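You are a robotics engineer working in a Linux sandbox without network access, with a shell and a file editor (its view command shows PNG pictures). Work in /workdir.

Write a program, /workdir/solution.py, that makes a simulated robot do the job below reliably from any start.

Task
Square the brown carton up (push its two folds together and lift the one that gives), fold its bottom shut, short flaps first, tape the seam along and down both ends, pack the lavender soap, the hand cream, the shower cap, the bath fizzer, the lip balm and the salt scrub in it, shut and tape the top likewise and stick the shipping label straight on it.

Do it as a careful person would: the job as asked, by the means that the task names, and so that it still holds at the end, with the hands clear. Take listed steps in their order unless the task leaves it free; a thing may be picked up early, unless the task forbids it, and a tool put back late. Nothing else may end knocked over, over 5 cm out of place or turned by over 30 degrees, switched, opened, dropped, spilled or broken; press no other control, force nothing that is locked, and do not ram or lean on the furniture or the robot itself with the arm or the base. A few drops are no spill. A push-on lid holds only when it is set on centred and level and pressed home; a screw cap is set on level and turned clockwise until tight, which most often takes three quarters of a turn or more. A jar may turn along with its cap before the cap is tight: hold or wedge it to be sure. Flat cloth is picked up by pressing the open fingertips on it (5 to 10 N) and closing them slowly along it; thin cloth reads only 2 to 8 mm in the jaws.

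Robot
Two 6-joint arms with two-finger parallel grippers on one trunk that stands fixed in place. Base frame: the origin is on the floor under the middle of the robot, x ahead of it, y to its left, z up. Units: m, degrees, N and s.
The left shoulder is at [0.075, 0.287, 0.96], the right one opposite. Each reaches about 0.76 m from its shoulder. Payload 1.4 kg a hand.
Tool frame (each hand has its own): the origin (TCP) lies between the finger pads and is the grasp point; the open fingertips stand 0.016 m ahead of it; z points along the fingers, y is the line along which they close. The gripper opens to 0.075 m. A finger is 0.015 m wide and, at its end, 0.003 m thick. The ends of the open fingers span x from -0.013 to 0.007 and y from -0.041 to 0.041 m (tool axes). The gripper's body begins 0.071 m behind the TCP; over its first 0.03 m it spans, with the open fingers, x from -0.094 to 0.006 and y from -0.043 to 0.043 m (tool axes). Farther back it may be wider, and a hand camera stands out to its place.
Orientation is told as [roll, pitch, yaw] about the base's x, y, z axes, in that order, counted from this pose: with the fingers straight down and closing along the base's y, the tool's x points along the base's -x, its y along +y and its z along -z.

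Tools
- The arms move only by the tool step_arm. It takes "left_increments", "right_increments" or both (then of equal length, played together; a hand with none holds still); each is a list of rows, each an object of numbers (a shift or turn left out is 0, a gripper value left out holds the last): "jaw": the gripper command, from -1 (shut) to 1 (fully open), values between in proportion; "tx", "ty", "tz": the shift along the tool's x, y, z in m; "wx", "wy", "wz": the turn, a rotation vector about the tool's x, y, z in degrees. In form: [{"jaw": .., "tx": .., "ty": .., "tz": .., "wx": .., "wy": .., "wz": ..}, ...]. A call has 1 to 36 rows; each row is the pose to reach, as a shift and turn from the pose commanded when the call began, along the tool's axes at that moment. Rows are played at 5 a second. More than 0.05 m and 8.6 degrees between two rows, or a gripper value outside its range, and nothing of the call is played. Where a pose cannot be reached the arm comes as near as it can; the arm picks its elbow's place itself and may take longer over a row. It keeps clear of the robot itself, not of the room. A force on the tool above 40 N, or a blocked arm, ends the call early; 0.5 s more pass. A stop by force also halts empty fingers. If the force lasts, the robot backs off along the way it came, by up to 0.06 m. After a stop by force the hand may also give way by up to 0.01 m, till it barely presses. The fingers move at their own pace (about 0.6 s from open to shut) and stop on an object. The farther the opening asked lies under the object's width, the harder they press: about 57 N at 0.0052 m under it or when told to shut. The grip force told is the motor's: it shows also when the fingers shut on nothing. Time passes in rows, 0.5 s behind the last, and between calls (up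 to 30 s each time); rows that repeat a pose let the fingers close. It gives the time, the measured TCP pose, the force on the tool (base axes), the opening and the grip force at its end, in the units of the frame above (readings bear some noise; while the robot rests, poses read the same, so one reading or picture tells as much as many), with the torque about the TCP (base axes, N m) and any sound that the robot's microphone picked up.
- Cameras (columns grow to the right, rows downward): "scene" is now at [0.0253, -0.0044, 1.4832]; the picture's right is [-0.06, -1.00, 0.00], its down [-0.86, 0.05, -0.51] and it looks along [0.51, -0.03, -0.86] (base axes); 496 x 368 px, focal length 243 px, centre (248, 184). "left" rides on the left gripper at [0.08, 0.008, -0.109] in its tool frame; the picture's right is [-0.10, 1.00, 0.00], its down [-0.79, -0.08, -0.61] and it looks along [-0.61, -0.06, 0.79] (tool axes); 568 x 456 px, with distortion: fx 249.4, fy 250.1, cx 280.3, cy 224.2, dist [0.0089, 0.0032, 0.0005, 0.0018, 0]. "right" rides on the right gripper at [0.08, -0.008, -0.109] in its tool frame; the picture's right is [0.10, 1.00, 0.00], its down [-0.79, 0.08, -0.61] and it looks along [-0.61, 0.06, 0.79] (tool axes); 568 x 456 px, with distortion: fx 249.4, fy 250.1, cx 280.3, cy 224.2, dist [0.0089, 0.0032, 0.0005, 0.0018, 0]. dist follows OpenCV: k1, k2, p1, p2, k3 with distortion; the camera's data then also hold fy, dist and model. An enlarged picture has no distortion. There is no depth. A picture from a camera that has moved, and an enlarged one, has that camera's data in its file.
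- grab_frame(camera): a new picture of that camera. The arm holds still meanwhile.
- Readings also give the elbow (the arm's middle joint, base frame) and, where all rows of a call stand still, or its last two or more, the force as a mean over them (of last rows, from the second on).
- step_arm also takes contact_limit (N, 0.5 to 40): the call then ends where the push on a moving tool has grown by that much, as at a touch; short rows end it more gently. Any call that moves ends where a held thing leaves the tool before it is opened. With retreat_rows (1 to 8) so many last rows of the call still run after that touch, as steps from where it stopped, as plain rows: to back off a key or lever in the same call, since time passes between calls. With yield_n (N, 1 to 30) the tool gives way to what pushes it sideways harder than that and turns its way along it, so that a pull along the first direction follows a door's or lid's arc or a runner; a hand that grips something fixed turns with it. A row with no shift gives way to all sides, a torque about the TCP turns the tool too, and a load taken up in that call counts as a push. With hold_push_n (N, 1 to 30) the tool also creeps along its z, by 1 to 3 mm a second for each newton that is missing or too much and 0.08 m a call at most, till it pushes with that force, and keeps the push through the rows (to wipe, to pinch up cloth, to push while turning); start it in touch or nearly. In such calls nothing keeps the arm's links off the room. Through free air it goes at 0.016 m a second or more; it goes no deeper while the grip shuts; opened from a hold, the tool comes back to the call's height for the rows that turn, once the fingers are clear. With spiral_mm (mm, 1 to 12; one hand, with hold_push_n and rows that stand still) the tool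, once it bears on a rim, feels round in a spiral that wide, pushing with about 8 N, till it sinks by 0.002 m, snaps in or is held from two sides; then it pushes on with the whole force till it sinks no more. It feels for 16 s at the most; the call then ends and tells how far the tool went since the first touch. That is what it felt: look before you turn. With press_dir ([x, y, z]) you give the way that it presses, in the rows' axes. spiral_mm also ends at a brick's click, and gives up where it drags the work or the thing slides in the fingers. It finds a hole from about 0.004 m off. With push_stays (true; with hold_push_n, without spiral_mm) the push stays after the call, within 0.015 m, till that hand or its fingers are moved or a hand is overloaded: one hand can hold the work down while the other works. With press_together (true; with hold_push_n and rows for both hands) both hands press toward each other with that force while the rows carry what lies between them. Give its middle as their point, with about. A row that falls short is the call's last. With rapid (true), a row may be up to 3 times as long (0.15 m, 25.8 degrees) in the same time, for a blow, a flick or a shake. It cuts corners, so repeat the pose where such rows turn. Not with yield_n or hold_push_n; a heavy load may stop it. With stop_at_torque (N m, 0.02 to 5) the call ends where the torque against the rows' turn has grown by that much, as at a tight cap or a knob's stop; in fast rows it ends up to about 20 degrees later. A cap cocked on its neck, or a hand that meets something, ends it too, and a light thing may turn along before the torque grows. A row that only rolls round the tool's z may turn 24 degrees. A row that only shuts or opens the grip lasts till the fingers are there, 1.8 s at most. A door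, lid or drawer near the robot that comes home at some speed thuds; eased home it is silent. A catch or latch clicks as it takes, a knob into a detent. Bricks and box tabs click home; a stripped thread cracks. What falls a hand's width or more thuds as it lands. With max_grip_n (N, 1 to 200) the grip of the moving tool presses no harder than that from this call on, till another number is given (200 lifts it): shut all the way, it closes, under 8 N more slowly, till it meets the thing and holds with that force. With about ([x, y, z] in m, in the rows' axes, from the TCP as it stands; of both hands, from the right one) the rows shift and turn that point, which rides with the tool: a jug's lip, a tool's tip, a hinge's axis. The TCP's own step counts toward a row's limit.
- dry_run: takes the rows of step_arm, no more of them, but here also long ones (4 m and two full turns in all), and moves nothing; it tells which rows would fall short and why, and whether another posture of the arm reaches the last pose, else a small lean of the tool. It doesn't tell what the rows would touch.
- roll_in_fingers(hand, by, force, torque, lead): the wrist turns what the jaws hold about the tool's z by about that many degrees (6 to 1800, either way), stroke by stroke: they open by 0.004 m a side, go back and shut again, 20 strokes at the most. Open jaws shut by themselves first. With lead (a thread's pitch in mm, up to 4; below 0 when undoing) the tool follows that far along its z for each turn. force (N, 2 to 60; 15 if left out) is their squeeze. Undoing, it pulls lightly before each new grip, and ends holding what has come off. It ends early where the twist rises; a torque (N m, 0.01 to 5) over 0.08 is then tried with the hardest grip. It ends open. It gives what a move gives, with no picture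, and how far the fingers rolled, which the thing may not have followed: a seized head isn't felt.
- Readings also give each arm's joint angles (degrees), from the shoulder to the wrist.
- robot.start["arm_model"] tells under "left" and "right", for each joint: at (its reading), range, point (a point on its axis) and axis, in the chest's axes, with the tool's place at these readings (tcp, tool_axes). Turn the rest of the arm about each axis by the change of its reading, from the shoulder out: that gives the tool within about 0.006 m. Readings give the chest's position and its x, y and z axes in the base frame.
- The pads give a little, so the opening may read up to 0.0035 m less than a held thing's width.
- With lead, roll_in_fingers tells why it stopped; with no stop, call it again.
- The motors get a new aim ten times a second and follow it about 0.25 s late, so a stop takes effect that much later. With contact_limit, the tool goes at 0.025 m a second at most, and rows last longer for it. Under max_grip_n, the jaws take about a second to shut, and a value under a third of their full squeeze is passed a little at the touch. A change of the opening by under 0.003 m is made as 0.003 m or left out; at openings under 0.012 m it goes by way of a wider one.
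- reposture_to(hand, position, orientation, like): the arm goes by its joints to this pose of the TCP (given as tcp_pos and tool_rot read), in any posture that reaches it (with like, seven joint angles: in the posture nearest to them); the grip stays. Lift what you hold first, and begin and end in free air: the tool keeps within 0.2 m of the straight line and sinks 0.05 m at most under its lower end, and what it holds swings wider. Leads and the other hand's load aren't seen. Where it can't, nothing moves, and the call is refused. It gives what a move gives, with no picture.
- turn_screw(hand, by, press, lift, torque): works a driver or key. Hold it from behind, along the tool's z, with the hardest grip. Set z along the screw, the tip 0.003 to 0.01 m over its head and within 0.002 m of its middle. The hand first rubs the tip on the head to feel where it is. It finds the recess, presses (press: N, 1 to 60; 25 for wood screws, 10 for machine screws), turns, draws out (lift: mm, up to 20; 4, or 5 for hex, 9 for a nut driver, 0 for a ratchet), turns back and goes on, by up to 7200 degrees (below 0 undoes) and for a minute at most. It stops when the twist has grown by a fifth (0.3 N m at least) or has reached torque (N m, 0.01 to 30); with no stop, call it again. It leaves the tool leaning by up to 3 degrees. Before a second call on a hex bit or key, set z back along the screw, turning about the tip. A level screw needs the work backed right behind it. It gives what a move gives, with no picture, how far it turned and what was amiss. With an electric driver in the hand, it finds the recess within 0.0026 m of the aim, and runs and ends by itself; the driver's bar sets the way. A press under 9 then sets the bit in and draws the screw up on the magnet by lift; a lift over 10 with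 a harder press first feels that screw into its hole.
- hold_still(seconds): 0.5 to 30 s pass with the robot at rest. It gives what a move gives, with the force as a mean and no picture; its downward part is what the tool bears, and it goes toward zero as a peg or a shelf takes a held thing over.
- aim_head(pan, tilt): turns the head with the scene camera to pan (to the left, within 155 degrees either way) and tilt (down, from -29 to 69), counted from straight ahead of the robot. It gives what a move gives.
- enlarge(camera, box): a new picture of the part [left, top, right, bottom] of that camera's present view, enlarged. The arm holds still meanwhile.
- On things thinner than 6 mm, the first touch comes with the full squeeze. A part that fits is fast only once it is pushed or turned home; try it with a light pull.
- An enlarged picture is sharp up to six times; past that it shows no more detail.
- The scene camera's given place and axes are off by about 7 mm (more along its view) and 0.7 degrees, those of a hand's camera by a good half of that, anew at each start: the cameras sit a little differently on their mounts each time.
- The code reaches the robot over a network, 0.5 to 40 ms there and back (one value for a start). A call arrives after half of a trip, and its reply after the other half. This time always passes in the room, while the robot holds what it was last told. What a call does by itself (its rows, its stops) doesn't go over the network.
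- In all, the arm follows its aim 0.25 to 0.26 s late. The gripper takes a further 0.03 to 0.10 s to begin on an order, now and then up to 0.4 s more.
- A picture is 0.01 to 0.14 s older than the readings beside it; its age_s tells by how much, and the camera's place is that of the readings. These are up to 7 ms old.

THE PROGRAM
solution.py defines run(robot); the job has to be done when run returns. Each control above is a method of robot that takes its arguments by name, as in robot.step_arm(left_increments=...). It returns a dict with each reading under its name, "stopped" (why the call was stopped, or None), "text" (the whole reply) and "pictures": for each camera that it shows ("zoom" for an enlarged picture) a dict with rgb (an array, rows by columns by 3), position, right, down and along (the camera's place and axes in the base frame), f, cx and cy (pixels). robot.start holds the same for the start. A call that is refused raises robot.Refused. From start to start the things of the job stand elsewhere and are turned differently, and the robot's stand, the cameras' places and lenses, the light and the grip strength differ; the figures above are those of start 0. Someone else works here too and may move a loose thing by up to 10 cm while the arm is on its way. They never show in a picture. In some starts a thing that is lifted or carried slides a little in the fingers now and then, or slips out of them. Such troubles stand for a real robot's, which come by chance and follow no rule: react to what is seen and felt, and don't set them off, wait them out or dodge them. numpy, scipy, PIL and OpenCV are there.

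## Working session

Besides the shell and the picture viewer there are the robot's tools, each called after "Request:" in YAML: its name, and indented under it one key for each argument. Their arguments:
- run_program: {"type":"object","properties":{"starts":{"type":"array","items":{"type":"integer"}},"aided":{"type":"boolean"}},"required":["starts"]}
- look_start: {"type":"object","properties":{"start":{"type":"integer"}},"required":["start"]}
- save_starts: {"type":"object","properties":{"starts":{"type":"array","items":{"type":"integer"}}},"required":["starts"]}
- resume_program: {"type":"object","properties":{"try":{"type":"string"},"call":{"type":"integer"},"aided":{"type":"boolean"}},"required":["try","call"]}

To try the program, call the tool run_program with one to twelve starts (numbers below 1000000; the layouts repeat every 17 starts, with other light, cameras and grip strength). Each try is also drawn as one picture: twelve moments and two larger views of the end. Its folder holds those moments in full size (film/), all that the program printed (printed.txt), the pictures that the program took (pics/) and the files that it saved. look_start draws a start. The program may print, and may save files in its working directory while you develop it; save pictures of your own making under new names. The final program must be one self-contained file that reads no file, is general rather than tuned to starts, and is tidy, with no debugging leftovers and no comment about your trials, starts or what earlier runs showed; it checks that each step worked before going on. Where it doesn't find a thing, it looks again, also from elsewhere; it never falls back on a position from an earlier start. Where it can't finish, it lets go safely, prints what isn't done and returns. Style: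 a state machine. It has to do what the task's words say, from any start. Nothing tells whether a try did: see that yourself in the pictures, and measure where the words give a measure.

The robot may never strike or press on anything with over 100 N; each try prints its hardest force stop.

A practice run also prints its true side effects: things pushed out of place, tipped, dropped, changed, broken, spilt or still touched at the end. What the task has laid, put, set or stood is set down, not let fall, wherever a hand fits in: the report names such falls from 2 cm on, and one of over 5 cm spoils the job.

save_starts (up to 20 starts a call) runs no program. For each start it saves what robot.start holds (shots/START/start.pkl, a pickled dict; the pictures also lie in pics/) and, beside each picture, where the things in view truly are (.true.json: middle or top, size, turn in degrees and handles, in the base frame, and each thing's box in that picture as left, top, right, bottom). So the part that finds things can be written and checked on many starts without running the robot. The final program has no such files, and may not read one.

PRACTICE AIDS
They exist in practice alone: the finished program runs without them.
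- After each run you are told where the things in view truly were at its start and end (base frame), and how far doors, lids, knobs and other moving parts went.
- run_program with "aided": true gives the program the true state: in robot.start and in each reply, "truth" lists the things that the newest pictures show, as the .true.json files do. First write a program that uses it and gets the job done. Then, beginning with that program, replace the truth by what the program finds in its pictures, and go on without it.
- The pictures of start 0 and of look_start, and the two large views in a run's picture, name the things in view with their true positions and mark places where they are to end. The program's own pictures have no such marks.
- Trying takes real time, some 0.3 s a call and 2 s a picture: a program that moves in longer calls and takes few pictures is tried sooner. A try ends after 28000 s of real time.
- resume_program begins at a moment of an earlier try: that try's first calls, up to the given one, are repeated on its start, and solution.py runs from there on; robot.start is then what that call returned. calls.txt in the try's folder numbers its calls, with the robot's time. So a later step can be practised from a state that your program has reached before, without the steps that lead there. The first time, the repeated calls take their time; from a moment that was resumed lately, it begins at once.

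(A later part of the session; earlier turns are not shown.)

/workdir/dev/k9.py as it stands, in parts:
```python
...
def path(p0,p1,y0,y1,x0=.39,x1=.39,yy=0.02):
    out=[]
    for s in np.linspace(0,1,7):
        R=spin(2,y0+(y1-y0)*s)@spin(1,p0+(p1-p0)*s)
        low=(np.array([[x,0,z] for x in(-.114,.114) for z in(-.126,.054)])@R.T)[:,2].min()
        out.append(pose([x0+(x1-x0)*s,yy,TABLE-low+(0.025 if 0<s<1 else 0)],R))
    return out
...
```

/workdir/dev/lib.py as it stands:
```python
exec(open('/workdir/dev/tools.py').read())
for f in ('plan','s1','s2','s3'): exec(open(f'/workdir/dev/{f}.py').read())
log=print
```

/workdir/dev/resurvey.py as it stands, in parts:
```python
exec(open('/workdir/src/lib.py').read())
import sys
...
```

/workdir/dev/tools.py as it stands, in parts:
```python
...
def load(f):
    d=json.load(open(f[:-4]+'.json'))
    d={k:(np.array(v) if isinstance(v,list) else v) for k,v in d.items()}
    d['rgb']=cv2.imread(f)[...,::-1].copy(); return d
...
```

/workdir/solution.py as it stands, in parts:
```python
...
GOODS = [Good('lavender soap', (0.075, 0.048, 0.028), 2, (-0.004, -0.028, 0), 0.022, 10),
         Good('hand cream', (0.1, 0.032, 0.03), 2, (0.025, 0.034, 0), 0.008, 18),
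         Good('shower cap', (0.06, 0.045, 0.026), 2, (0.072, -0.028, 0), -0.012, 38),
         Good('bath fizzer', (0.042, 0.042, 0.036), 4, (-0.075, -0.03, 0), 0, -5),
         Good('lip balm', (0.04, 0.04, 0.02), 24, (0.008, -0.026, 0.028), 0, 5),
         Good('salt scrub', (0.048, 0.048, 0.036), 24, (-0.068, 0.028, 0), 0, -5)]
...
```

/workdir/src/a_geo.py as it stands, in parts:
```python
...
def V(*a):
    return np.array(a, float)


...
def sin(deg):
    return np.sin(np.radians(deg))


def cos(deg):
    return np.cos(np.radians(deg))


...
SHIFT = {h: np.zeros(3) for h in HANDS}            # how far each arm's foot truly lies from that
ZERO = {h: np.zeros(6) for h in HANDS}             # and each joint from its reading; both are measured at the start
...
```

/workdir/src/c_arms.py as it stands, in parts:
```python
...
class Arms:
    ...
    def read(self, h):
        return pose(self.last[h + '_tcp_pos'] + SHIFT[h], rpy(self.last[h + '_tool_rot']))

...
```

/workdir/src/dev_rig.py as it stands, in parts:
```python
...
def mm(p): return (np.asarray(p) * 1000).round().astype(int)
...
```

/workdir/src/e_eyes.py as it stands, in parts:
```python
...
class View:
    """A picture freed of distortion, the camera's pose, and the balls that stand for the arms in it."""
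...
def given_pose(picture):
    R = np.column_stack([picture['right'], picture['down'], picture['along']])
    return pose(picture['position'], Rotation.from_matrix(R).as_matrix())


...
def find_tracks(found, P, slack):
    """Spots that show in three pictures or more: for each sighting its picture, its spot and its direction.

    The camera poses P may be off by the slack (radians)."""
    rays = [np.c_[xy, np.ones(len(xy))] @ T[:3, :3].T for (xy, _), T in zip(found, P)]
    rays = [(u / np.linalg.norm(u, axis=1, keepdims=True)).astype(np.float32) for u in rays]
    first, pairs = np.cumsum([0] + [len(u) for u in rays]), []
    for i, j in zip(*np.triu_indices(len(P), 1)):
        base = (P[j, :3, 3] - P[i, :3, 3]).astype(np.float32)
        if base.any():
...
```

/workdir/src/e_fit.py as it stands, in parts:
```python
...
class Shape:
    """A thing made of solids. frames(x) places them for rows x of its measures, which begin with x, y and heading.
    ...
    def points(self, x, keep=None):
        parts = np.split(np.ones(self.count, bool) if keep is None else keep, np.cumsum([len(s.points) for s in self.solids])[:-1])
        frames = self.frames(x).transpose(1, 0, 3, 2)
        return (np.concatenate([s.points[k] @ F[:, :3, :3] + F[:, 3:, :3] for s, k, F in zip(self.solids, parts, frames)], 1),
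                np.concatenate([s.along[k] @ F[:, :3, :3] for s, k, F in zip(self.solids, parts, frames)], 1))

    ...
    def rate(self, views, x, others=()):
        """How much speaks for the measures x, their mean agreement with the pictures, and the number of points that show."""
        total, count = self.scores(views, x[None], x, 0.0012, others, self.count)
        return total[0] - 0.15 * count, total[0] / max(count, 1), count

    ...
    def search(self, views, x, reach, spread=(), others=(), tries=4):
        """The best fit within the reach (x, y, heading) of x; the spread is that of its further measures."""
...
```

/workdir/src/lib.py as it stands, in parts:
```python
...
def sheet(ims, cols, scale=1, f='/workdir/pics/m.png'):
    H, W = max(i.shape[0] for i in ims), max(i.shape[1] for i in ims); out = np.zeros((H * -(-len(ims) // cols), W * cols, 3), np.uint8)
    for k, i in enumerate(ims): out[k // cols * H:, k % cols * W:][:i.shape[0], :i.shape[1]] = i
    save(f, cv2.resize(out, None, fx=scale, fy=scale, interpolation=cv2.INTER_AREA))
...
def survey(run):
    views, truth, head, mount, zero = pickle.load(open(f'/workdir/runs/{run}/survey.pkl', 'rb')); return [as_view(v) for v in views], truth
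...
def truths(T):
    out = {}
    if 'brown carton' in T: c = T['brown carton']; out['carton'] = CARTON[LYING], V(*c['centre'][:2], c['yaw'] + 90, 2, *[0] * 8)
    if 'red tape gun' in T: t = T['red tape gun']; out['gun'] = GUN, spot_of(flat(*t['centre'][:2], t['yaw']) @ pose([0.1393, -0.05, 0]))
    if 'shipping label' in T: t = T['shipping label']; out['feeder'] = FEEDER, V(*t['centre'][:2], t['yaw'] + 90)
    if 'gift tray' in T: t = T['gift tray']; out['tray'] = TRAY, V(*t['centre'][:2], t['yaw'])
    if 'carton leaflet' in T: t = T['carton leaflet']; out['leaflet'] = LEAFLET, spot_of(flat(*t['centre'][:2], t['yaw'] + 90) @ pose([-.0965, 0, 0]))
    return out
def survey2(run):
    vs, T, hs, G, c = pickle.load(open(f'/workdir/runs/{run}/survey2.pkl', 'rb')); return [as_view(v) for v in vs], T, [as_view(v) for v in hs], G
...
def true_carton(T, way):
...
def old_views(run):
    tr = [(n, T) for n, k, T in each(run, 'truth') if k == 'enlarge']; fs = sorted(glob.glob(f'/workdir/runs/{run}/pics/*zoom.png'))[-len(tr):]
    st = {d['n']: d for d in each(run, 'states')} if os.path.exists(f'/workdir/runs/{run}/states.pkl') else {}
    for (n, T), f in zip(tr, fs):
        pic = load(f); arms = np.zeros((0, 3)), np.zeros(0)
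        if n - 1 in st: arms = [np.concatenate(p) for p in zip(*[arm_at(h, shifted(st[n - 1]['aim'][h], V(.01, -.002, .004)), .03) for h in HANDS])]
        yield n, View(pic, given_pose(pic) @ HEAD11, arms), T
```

View /workdir/pics/m.png

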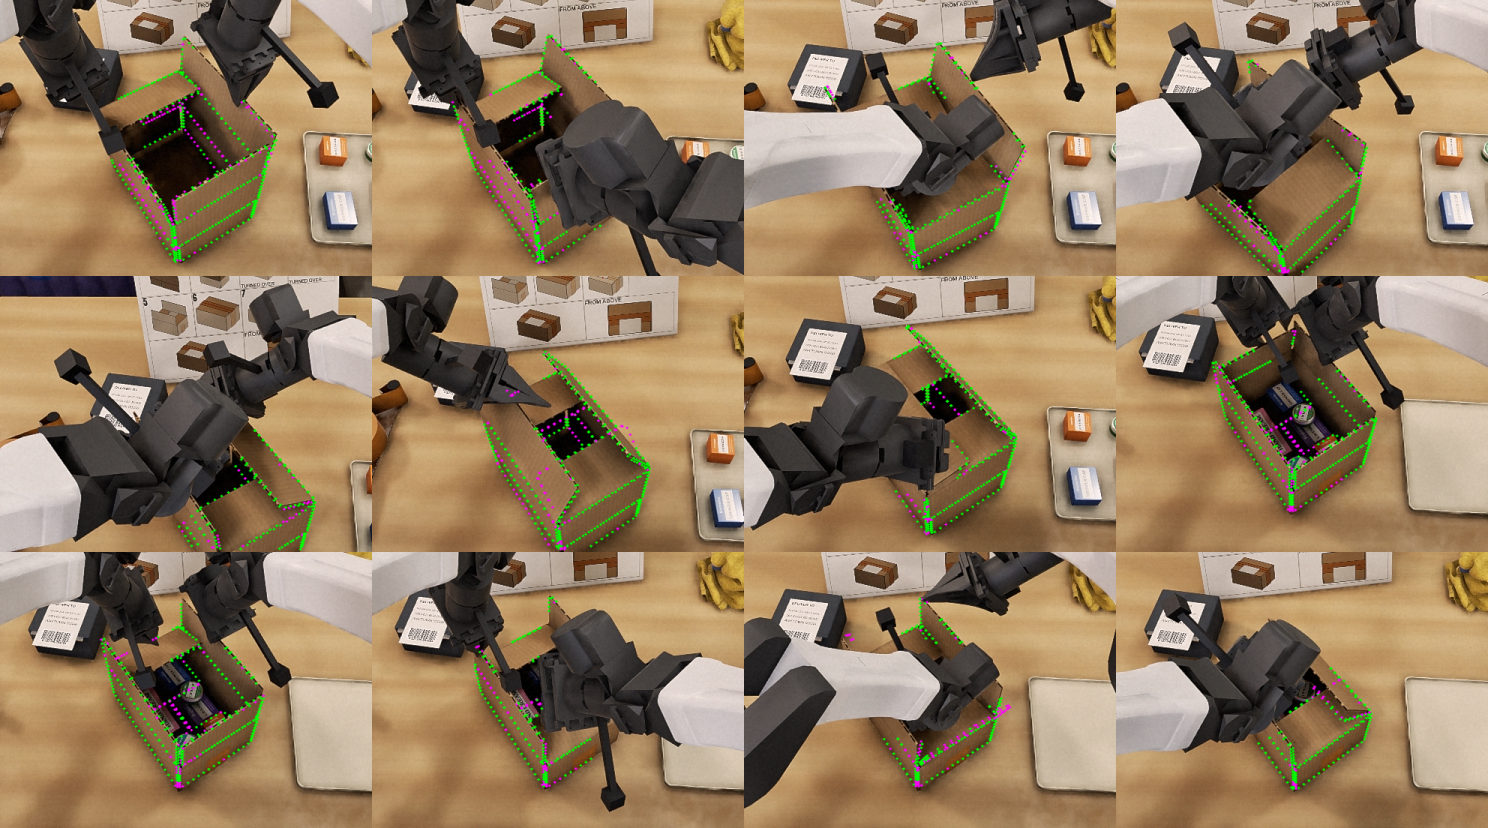

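```bash
cd /workdir
cat > /tmp/t15.py <<'E'
exec(open('/workdir/src/lib.py').read())
L=pickle.load(open('dev/layouts.pkl','rb'))
ims=[]; OUT={}
for s in sorted(L):
    T=L[s] if isinstance(L[s],dict) else {t['name']:t for t in L[s]}
    for r in glob.glob(f'runs/07?_start{s}/survey.pkl'): T={**survey(r.split('/')[1])[1],**T}
    tr=truths(T); OUT[s]={k:v[1] for k,v in tr.items()}
    print(s,*[f'{n} {mm(x[:2])} {x[2]:.0f}' for n,(_,x) in tr.items()],[k for k in T if 'carton' not in k and k not in [g.name for g in GOODS]+['red tape gun','shipping label','gift tray']] if s==0 else '')
    im=np.full((270,375,3),255,np.uint8)
    for n,(sh,x) in tr.items():
        for p in sh.points(x[None])[0][0]: cv2.circle(im,(int(205-p[1]*300),int(285-p[0]*300)),0,{'gun':(255,0,0),'carton':(160,100,0)}.get(n,(0,0,0)),-1)
    cv2.line(im,(205,0),(205,270),(200,200,255)); [cv2.line(im,(0,int(285-x*300)),(375,int(285-x*300)),(200,200,255)) for x in (.2,.4,.6)]; cv2.putText(im,str(s),(3,15),0,.5,(0,0,0)); im[0]=im[:,0]=0; ims.append(im)
sheet(ims,4); pickle.dump(OUT,open('dev/lay.pkl','wb'))
E
python3 /tmp/t15.py
```

```text
0 carton [478 149] 21 gun [629 427] -7 feeder [653 327] 1 tray [ 507 -262] 122 ['label feeder']
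1 feeder [645 304] -6 tray [ 472 -298] -96 
2 carton [447 260] -22 gun [530 549] 5 feeder [593 422] -8 tray [ 448 -232] 60 leaflet [775 128] -10 
3 carton [395 261] 11 gun [490 466] 3 feeder [543 332] 8 tray [ 353 -213] -171 leaflet [719 161] -11 
4 carton [382  49] 6 gun [550 327] -5 feeder [536 187] 10 tray [ 354 -331] -90 leaflet [707  16] -4 
5 feeder [637 308] 12 
6 feeder [640 229] 21 tray [ 443 -377] 22 
7 carton [478 200] 2 gun [634 366] -7 feeder [651 266] -3 tray [ 447 -268] 131 
8 carton [396 100] 22 gun [559 439] 10 feeder [605 296] -3 tray [ 432 -314] 87 
9 gun [513 401] -11 feeder [543 267] -8 tray [ 367 -280] -110 
10 feeder [603 250] -4 tray [ 432 -309] 71 
11 carton [426 148] 11 gun [581 361] 1 feeder [589 221] -9 tray [ 391 -342] -4 leaflet [741 -15] 8 
12 feeder [640 334] -9 tray [ 410 -257] -23 
13 feeder [588 370] -3 
14 feeder [636 352] -4 
15 carton [290 230] 0 feeder [489 355] 0 
16 feeder [643 271] 5 tray [ 465 -326] 37 
```

```bash
cd /workdir; cat > /tmp/t15.py <<'E'
exec(open('/workdir/src/lib.py').read())
L=pickle.load(open('dev/lay.pkl','rb'))
START={'gun':(GUN,V(.55,.45,0),(.2,.25,20),()),'feeder':(FEEDER,V(.57,.3,0),(.2,.25,35),()),'carton':(CARTON[LYING],V(.4,.15,0,2,*[0]*8),(.18,.22,38),()),'tray':(TRAY,V(.43,-.3,0),(.18,.18,90),()),'leaflet':(LEAFLET,V(.72,0,0),(.15,.2,20),())}
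ims=[]
for s in sorted(L):
    f=f'runs/009_start{s}/pics/003_scene.png'
    pic=load(f) if os.path.exists(f) else pickle.load(open(f'shots/{s}/start.pkl','rb'))['pictures']['scene']
    v=View(pic,given_pose(pic),(np.zeros((0,3)),np.zeros(0))); o=[]
    for n,(sh,x,reach,sp) in START.items():
        if n not in L[s]: y=sh.search([v],x,reach,sp,tries=8); L[s][n]=y; o.append(f'{n}:{sh.rate([v],y)[1]:.2f}')
    print(s,*[f'{n[0]} {mm(L[s][n][:2])} {L[s][n][2]:.0f}' for n in START],*o)
    im=np.full((225,375,3),255,np.uint8)
    for n,x in L[s].items():
        for p in START[n][0].points(x[None])[0][0]: cv2.circle(im,(int(205-p[1]*300),int(270-p[0]*300)),0,{'gun':(255,0,0),'carton':(160,100,0)}.get(n,(0,0,0)),-1)
    cv2.line(im,(205,0),(205,270),(200,200,255)); [cv2.line(im,(0,int(270-x*300)),(375,int(270-x*300)),(200,200,255)) for x in (.2,.4,.6)]; cv2.putText(im,str(s),(3,15),0,.5,(0,0,0)); im[0]=im[:,0]=0; ims.append(im)
sheet(ims,4); pickle.dump(L,open('dev/lay2.pkl','wb'))
E
python3 /tmp/t15.py
```

```text
0 g [629 427] -7 f [653 327] 1 c [478 149] 21 t [ 507 -262] 122 l [892 102] -8 leaflet:0.53
1 g [611 415] 6 f [645 304] -6 c [493 103] -16 t [ 472 -298] -96 l [821 122] 3 gun:0.79 carton:0.41 leaflet:0.59
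2 g [530 549] 5 f [593 422] -8 c [447 260] -22 t [ 448 -232] 60 l [775 128] -10
3 g [490 466] 3 f [543 332] 8 c [395 261] 11 t [ 353 -213] -171 l [719 161] -11
4 g [550 327] -5 f [536 187] 10 c [382  49] 6 t [ 354 -331] -90 l [707  16] -4
5 g [620 410] -0 f [637 308] 12 c [450 137] -8 t [ 452 -306] 71 l [852 196] -9 gun:0.85 carton:0.47 tray:0.80 leaflet:0.61
6 g [612 354] -5 f [640 229] 21 c [442 113] -21 t [ 443 -377] 22 l [848 -48] 11 gun:0.46 carton:0.36 leaflet:0.51
7 g [634 366] -7 f [651 266] -3 c [478 200] 2 t [ 447 -268] 131 l [857  33] -2 leaflet:0.64
8 g [559 439] 10 f [605 296] -3 c [396 100] 22 t [ 432 -314] 87 l [804 120] 2 leaflet:0.60
9 g [513 401] -11 f [543 267] -8 c [383 167] 16 t [ 367 -280] -110 l [782  90] 0 carton:0.44 leaflet:0.56
10 g [608 372] 2 f [603 250] -4 c [427  95] -12 t [ 432 -309] 71 l [757  50] -0 gun:0.83 carton:0.45 leaflet:0.67
11 g [581 361] 1 f [589 221] -9 c [426 148] 11 t [ 391 -342] -4 l [741 -15] 8
12 g [632 453] -7 f [640 334] -9 c [495 181] -26 t [ 410 -257] -23 l [817  89] -4 gun:0.82 carton:0.45 leaflet:0.62
13 g [610 186] 24 f [588 370] -3 c [434 161] 4 t [ 385 -243] 0 l [774  64] -19 gun:0.17 carton:0.46 tray:0.69 leaflet:0.58
14 g [651 455] -0 f [636 352] -4 c [442 276] -5 t [ 466 -231] 40 l [823  64] 13 gun:0.82 carton:0.50 tray:0.76 leaflet:0.64
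15 g [454 470] 2 f [489 355] 0 c [290 230] 0 t [ 299 -174] -1 l [681 145] -1 gun:0.53 tray:0.48 leaflet:0.63
16 g [629 399] 4 f [643 271] 5 c [458 143] 26 t [ 465 -326] 37 l [862  20] 3 gun:0.59 carton:0.51 leaflet:0.48
```

View /workdir/pics/m.png

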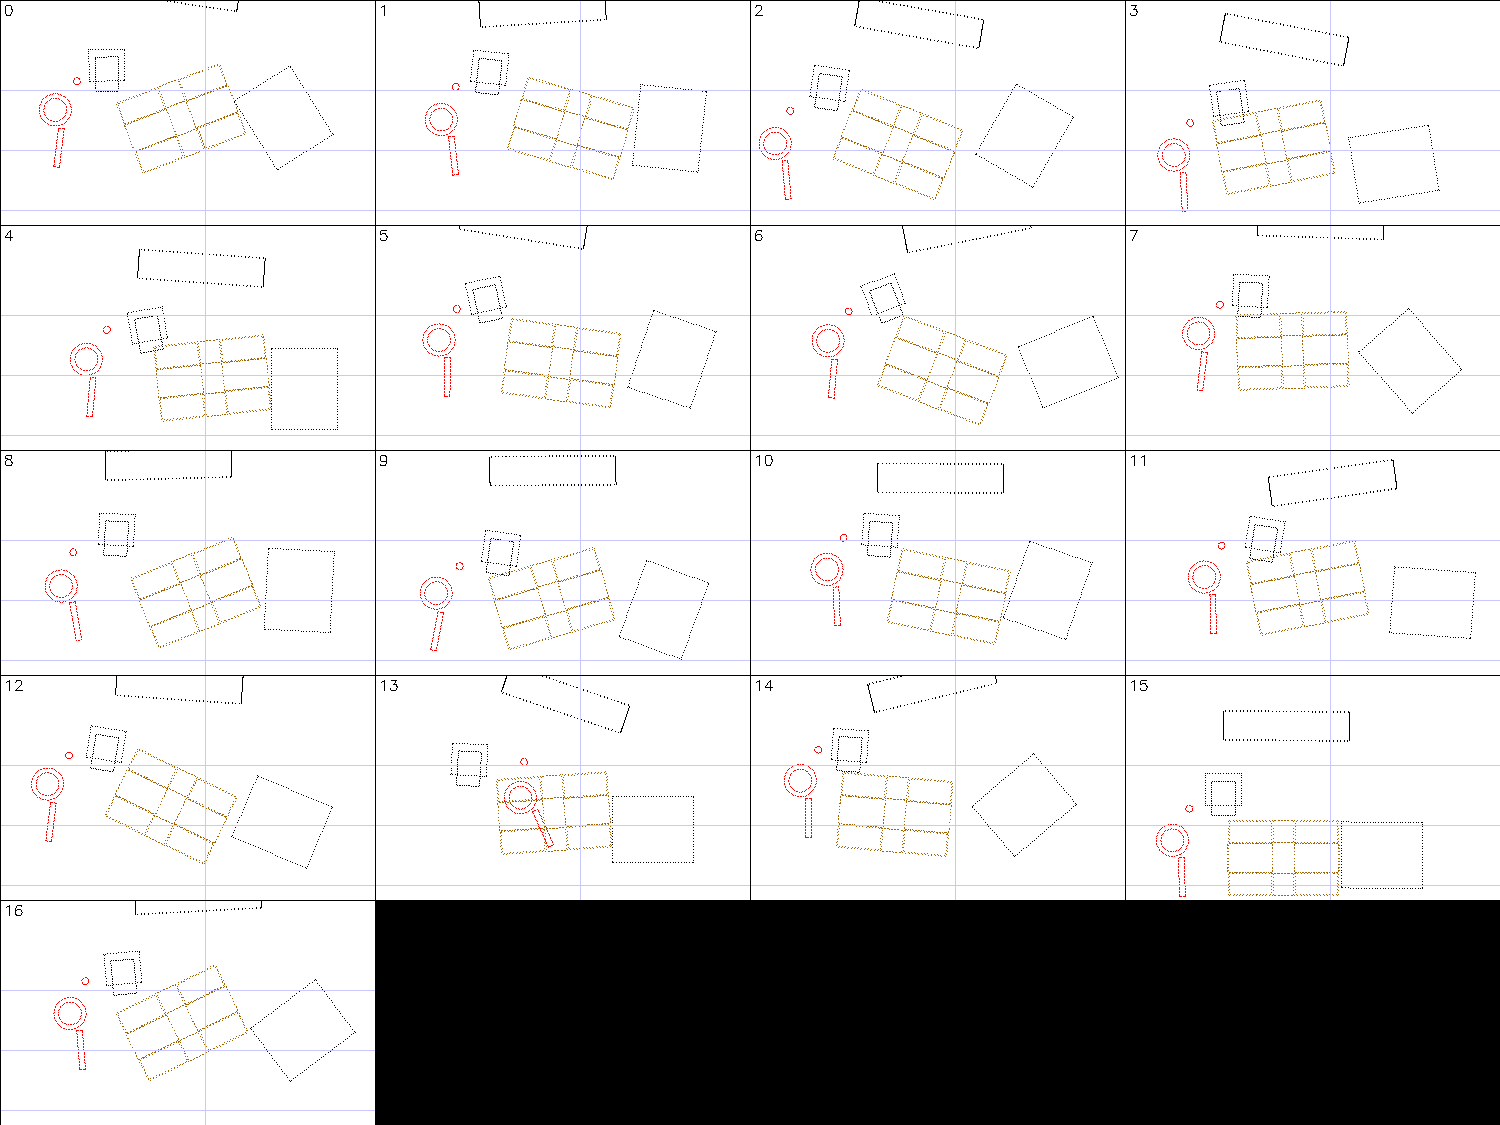

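```bash
cd /workdir; for r in 021 023 027; do echo == $r; cut -c1-230 runs/${r}_start11/log.txt | tail -42; done; grep -n "def loaded" -A12 dev/base.py; ls -t dev/*.py | head -30 | tr '\n' ' '; grep -l "square(g" dev/e*.py | tail -3 | xargs tail -n 8; grep -l "stand_up(g" dev/e*.py | tail -1 | xargs tail -n 8
```

```text
== 021
   call 14 | stopped in row 5 (left hand): CONTACT
   call 15 | stopped in row 6 (right hand): CONTACT
table {'left': np.float64(0.0009257015399585233), 'right': np.float64(-0.00013901806292371255)}
in [-0.0016  0.1105  0.0015] [ 0.0027 -0.2595  0.0031] [ 1.4  1.6 -0.4] [-2.4 -1.  -0.2]
(2, 30) [-0.003   0.1048  0.0047] [ 0.0056 -0.2507  0.0066] [ 1.4 21.7  3.8] [  0.1 -20.1   0.1]
    :[0.368, 0.134, 0.742]y-88t0 bB=0.0 bT=0.0 bw=177.3 fT=0.0 inside:[0.324, 0.133, 0.818]y-88t lB=0.0 lT=0.0 lw=2.7
(15, 20) [-0.0026  0.1061  0.0038] [ 0.0075 -0.2495  0.0363] [-1.3 13.8  2. ] [  1.4 -14.4  -0.2]
    :[0.369, 0.134, 0.742]y-87t0 bB=0.0 bT=0.0 bw=165.9 inside:[0.325, 0.132, 0.818]y-87t lB=0.0 lT=0.0 lw=14.1 rB=-0.0
(85, 5, 0, 0.012) [-0.0016  0.114   0.013 ] [ 0.0063 -0.1247  0.1411] [ 2.3  2.5 -2. ] [-2.9 -4.8  0.4]
    :[0.37, 0.138, 0.749]y-87t3 bT=0.0 bw=93.8 inside:[0.326, 0.131, 0.825]y-87t lB=0.0 lT=0.0 lw=86.2 rB=-0.0 rw=86.2
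(100, 4, 1, 0.015) [-0.0012  0.0475  0.0136] [ 0.0034 -0.1569  0.137 ] [-1.9  1.2  0.5] [3.1 0.9 0.4]
    :[0.371, 0.073, 0.748]y-88t3 bT=0.0 bw=80.6 inside:[0.327, 0.067, 0.825]y-88t lB=0.0 lT=0.0 lw=99.4 rB=-0.0 rw=99.4
(118, 3, 1, 0.015, 0.006) [-0.0005  0.0538  0.0146] [ 0.0034 -0.1205  0.1212] [-2.  -0.2  0.1] [-2.5 -3.7  0.3]
    :[0.372, 0.078, 0.749]y-88t4 bw=65.2 inside:[0.328, 0.071, 0.826]y-88t lB=0.0 lT=0.0 lw=114.8 rB=-0.0 rT=-0.0 rw=114.8
(136, 1, 1, 0.015, 0.03) [0.0005 0.0778 0.0144] [ 0.0027 -0.0974  0.0911] [-1.7 -0.5  0.1] [0.7 0.  3.1]
    :[0.372, 0.094, 0.746]y-88t2 bw=57.1 inside:[0.328, 0.09, 0.822]y-88t lB=0.0 lT=0.0 lw=122.9 rB=-0.0 rT=-0.0 rw=122.9
    :[0.372, 0.097, 0.742]y-88t0 bw=118.1 inside:[0.328, 0.095, 0.818]y-88t lB=0.0 lT=0.0 lw=61.9 rB=-0.0 rT=-0.0 rw=61.9
MARK sq 35
[[ 0.9996 -0.03    0.      0.3739]
 [ 0.03    0.9996  0.      0.0623]
 [-0.      0.      1.      0.8101]
 [ 0.      0.      0.      1.    ]]
== 023
    :[0.372, 0.097, 0.742]y-88t0 bB=0.0 bw=118.1 lB=0.0 lT=0.0 lw=61.9 rB=-0.0 rT=-0.0 rw=61.9
    :[0.372, 0.101, 0.742]y-88t0 bT=0.0 bw=119.3 lB=0.0 lT=0.0 lw=60.7 rB=-0.0 rT=-0.0 rw=60.7
[40] t=52.7 104 l p [368 226 759] off [-1.4  3.  -1.3] [ 0.6 -0.1 -0. ] F [ 2.   2.2 -1.2] w 0.0
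[40] t=52.7 104 r p [377  40 900] off [-0.4  4.3  5.6] [1.9 0.2 0.1] F [-2.3 -2.9  3.9] w 0.0448
    :[0.372, 0.1, 0.742]y-88t0 bT=0.0 bw=76.2 lB=0.0 lT=2.3 lw=103.8 rB=-0.0 rT=-0.0 rw=103.8
[43] t=57.4 135 l p [365 342 890] off [-0.8 -0.3 -0.2] [-0.5 -0.1  0.4] F [-0.3  0.3 -1.5] w 0.0
[43] t=57.4 135 r p [374  90 861] off [ 1.6  6.8 10.8] [2.6 0.1 0.6] F [-1.  -2.6  9. ] w 0.0448
    :[0.374, 0.089, 0.742]y-88t0 bT=0.0 bw=45.0 fT=0.1 inside:[0.329, 0.087, 0.818]y-88t lw=135.0 rB=-0.0 rT=-0.0 rw=135.0
[45] t=61.0 80 l p [365 343 890] off [-0.7 -0.2 -0.1] [-0.5 -0.1  0.4] F [-0.1  0.3 -0.3] w 0.0
[45] t=61.0 80 r p [379 -34 907] off [ 2.6  0.  -1.6] [-0.3  0.2 -0.6] F [1.9 1.1 1.2] w 0.0446
    :[0.373, 0.087, 0.742]y-88t0 bB=0.0 bT=0.0 bw=100.8 lw=79.2 rB=-0.0 rT=-0.0 rw=79.2
MARK sq2 47
   call 50 | stopped in row 6 (right hand): CONTACT
off 0.000601337949792044
[51] t=69.4 clasp l p [356 198 825] off [ 0.8  0.6 -1. ] [ 0.3 -0.   0.7] F [-0.5  1.8 -0.5] w 0.0597
[51] t=69.4 clasp r p [375 -52 822] off [ 9.7 -0.7 -5.5] [-1.1  1.  -2.8] F [-0.2 -2.2 -0.3] w 0.0597
    :[0.387, 0.076, 0.764]y-81t12 fB=0.2 inside:[0.34, 0.085, 0.839]y-81t lB=0.0 lT=1.3 lw=73.4 rB=-0.0 rT=-0.0 rw=73.4
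[53] t=74.8 turned l p [386 144 923] off [-0.9 -0.2  0.8] [-0.2 -0.4  0.1] F [-1.9 -0.2  0.5] w 0.0597
[53] t=74.8 turned r p [ 392 -103  919] off [ 4.9  1.9 -3.7] [-0.9  0.4 -1.4] F [0.4 1.4 0.6] w 0.0597
    :[0.366, 0.106, 0.742]y-91t0 bB=0.0 bT=0.0 bw=109.9 inside:[0.321, 0.107, 0.818]y-91t lT=1.3 lw=70.1 rT=-0.0 rw=70.1
[55] t=76.8 down l p [387 143 884] off [-0.2 -1.9  5.8] [-1.4 -0.4  0.5] F [-0.3 -0.6  1.8] w 0.0594
[55] t=76.8 down r p [ 391 -103  875] off [ 4.2  1.5 -3.4] [-0.8  0.8 -1.5] F [0.7 0.3 1.1] w 0.0597
    :[0.367, 0.156, 0.742]y-88t0 bB=0.0 bT=0.0 bw=137.0 inside:[0.323, 0.155, 0.818]y-88t lT=1.3 lw=43.0 rT=-0.0 rw=43.0
    :[0.366, 0.177, 0.742]y-86t0 bB=0.0 bT=0.0 bw=137.8 fT=0.9 inside:[0.322, 0.174, 0.818]y-86t lB=0.0 lT=1.2 lw=42.2
MARK stood 58
== 027
    :[0.373, 0.087, 0.742]y-88t0 bB=0.0 bT=0.0 bw=100.8 lw=79.2 rB=-0.0 rT=-0.0 rw=79.2
   travel left 2 0.01 [0.1253 0.1385]
   travel right 4 0.02 [0.0491 0.0252]
   check  right room [46] clear [13.]
[51] t=70.8 in r p [256  31 897] off [ 2.1 -0.7  0.1] [ 0.1 -0.5 -0.4] F [-0.5 -0.9  0.5] w 0.0567
    :[0.373, 0.087, 0.742]y-88t0 bB=0.0 bT=0.0 bw=100.8 fB=0.2 lB=0.0 lw=79.2 rB=-0.0 rw=79.2
[53] t=71.9 grip r p [256  32 902] off [ 2.4  0.3 -1.3] [-0.  -0.4 -0.3] F [-0.6  0.7 -0.6] w 0.0397
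    :[0.373, 0.087, 0.742]y-88t0 bB=0.0 bT=0.0 bw=100.8 fB=0.2 lB=0.0 lw=79.2 rB=-0.0 rw=79.2
[55] t=73.2 grip r p [256  32 912] off [ 2.   0.4 -1.9] [-0.1 -0.4 -0.2] F [ 0.  -0.6 -1.5] w 0.0246
    :[0.373, 0.087, 0.745]y-88t2 bB=-0.7 bT=0.0 bw=100.9 fB=0.2 lB=0.0 lw=79.1 rB=-0.0 rw=79.1
[57] t=75.0 grip r p [263  32 939] off [8.6 0.3 5.3] [ 1.2 -3.  -1.9] F [ 0.8 -0.3 -0.7] w 0.003
    :[0.371, 0.11, 0.744]y-89t3 bB=-34.5 bT=0.1 bw=111.5 fB=0.2 lB=0.0 lw=68.5 rB=-0.0 rw=68.5
   check  right room [37, 26, 17, 10, 6, 3, 1] clear [ 70.  95. 104. 121. 132. 127. 120.]
    :[0.297, 0.096, 0.864]y-105t44 bB=-13.4 bT=0.1 bw=105.9 fB=0.2 inside:[0.316, 0.085, 0.95]y-105t lB=0.0 rB=-0.0 rw=74.1
    :[0.38, 0.086, 0.863]y-145t78 bB=-10.2 bT=0.1 bw=105.0 fB=0.2 inside:[0.418, 0.032, 0.922]y-145t lB=0.0 rB=-0.0 rw=75.0
[63] t=81.2 down r p [397 -56 991] off [ 2.6 -0.9  6.2] [ 0.2 -1.  -0.2] F [ 3.5  2.2 14.5] w 0.0027
    :[0.376, 0.101, 0.867]y-145t90 bB=0.4 bT=-0.0 bw=106.2 fB=0.2 inside:[0.42, 0.038, 0.912]y-145t lB=0.0 rB=-0.0 rw=73.8
   call 66 | right hand out of reach, approached as far as the arm can: row 3 (row 3: joint 4 at its end (1 is at the shoulder); short by 0.008 m and 0.0 degrees)
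   travel right 3 0.02 [0.0182 0.1385]
    :[0.376, 0.104, 0.866]y-146t90 inside:[0.419, 0.04, 0.911]y-146t
MARK stood 68
198:def loaded(h, T, F, p=(0, 0, 0.016), M=(0, 0, 0)):
199-    q = ik(h, T)[0]
200-    w = np.r_[F, np.cross(T[:3, :3] @ p, F) + M]
201-    return fk(h, q + np.degrees(jac(h, q).T @ w / STIFF))
202-def hull(width):
203-    pts = [(x, s * (width / 2 + t), z) for s in (-1, 1) for z, back, thick in
204-           ((0.016, -0.008, 0.003), (0.003, -0.014, 0.006), (-0.01, -0.022, 0.009), (-0.03, -0.048, 0.015), (-0.045, -0.074, 0.02), (-0.06, -0.1, 0.024))
205-           for x in np.linspace(back, 0.006, 4) for t in (0, thick)]
206-    pts += [(x, y, z) for x in np.linspace(-0.094, 0.006, 5) for y in (-0.043, 0, 0.043) for z in (-0.071, -0.09)]
207-    pts += [(-0.044 + 0.033 * np.cos(a), 0.033 * np.sin(a), z) for a in np.arange(8) * np.pi / 4 for z in (-0.12, -0.16, -0.2)]
208-    pts += [(0.088 + x, y, -0.12 + z) for x in (-0.014, 0.014) for y in (-0.02, 0.02) for z in (-0.014, 0.014)]
209-    pts += [(x, 0, -0.13) for x in (0.0, 0.025, 0.05)]
210-    return np.array(pts)
dev/resurvey.py dev/d1.py dev/d2.py dev/k14.py dev/k13.py dev/k12.py dev/k11.py dev/k10.py dev/k9.py dev/c5.py dev/c4.py dev/e20.py dev/tools.py dev/c3.py dev/c2.py dev/c1.py dev/e19.py dev/e17.py dev/base.py dev/plan.py dev/k6.py dev/k7.py dev/k8.py dev/e18.py dev/e16.py dev/k5.py dev/lib.py dev/s3.py dev/e15.py dev/s2.py def run(robot):
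    g=Rig(robot); g.restore('018_start11','dragged')
    C=true_frame(g)
    square(g,C,-0.07); g.mark('sq')
    A=true_middle(g); log(A)
    if abs(g.truth['brown carton back wall']['now']-90)<25:
        quarter(g,A,pose([0.38,0.02,TABLE+0.126])); g.mark('stood')
def run(robot):
    g=Rig(robot); kw=g.restore('023_start11','sq2'); snap(g,V(0.37,0.05,0.8))
    A=true_middle(g)
    stand_up(g,A,79.2,pose([0.37,0.02,TABLE],turn(Z,35))); g.mark('stood')
```

```bash
cd /workdir; cat > /tmp/t16.py <<'E'
exec(open('/workdir/src/lib.py').read())
import time
rng=np.random.default_rng(1)
def off(): a=rng.uniform(0,360); return rng.uniform(.03,.1)*V(cos(a),sin(a))
def test(tag,items):
    good,bad,wide=[],[],[]
    for sh,vs,x,sp,oth in items:
        y=sh.search(vs,x,(.015,.015,6),sp,oth,2); good.append(sh.rate(vs,y,oth)[1])
        for k in range(2):
            x0=x.copy(); x0[:2]+=off(); z=sh.search(vs,x0,(.015,.015,6),sp,oth,2); r=sh.rate(vs,z,oth)
            if np.hypot(*(z-y)[:2])>.008 and r[2]>20: bad.append(r[1])
        x0[2]+=rng.uniform(-15,15); z=sh.search(vs,x0,(.11,.11,25),sp,oth,5); wide.append(np.hypot(*(z-y)[:2])<.006)
    print(tag,'good',np.percentile(good,[0,10,50]).round(2),'bad',np.percentile(bad,[50,90,100]).round(2),'wide ok',np.mean(wide).round(2),len(wide),flush=True)
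it=[]
for run,way,step in (('045_start11',STANDING,3),('047_start11',STANDING,2),('061_start11',UPRIGHT,2)):
    for n,v,T in list(old_views(run))[::step]:
        x=true_carton(T,way)
        if x is not None: x[8:]=90*(way==UPRIGHT); it.append((CARTON[way],[v],x,(2,10,10,10,10),()))
test('standing',it); it=[]
for run in ('021_start11','023_start11'):
    for n,v,T in list(old_views(run))[:6]:
        x=true_carton(T,LYING)
        if x is not None: it.append((CARTON[LYING],[v],x,(6,),()))
test('lying',it); del it
S=[survey2(r) for r in ('071_start4','071_start7','071_start2','070_start0')]
for n,k in (('carton',2),('gun',1),('feeder',4)):
    test(n,[(truths(T)[n][0],[vs[k]],truths(T)[n][1],(),()) for vs,T,hs,G in S]*2)
it=[]
for vs,T,hs,G in S:
    X_={g.name:V(*T[g.name]['centre'][:2],T[g.name]['yaw']) for g in GOODS}
    it+=[(g.shape,[vs[3]],X_[g.name],(),[(o.shape,X_[o.name]) for o in GOODS if o is not g]) for g in GOODS]
test('goods',it)
E
timeout 560 python3 /tmp/t16.py
```

```text
standing good [0.53 0.57 0.65] bad [0.29 0.47 0.58] wide ok 1.0 26
lying good [0.38 0.38 0.46] bad [0.2  0.34 0.5 ] wide ok 0.83 12
carton good [0.63 0.63 0.67] bad [0.37 0.41 0.45] wide ok 1.0 8
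gun good [0.82 0.82 0.87] bad [0.46 0.59 0.65] wide ok 1.0 8
feeder good [0.78 0.78 0.88] bad [0.3  0.51 0.61] wide ok 1.0 8
goods good [0.65 0.69 0.84] bad [0.26 0.5  0.64] wide ok 1.0 24
```

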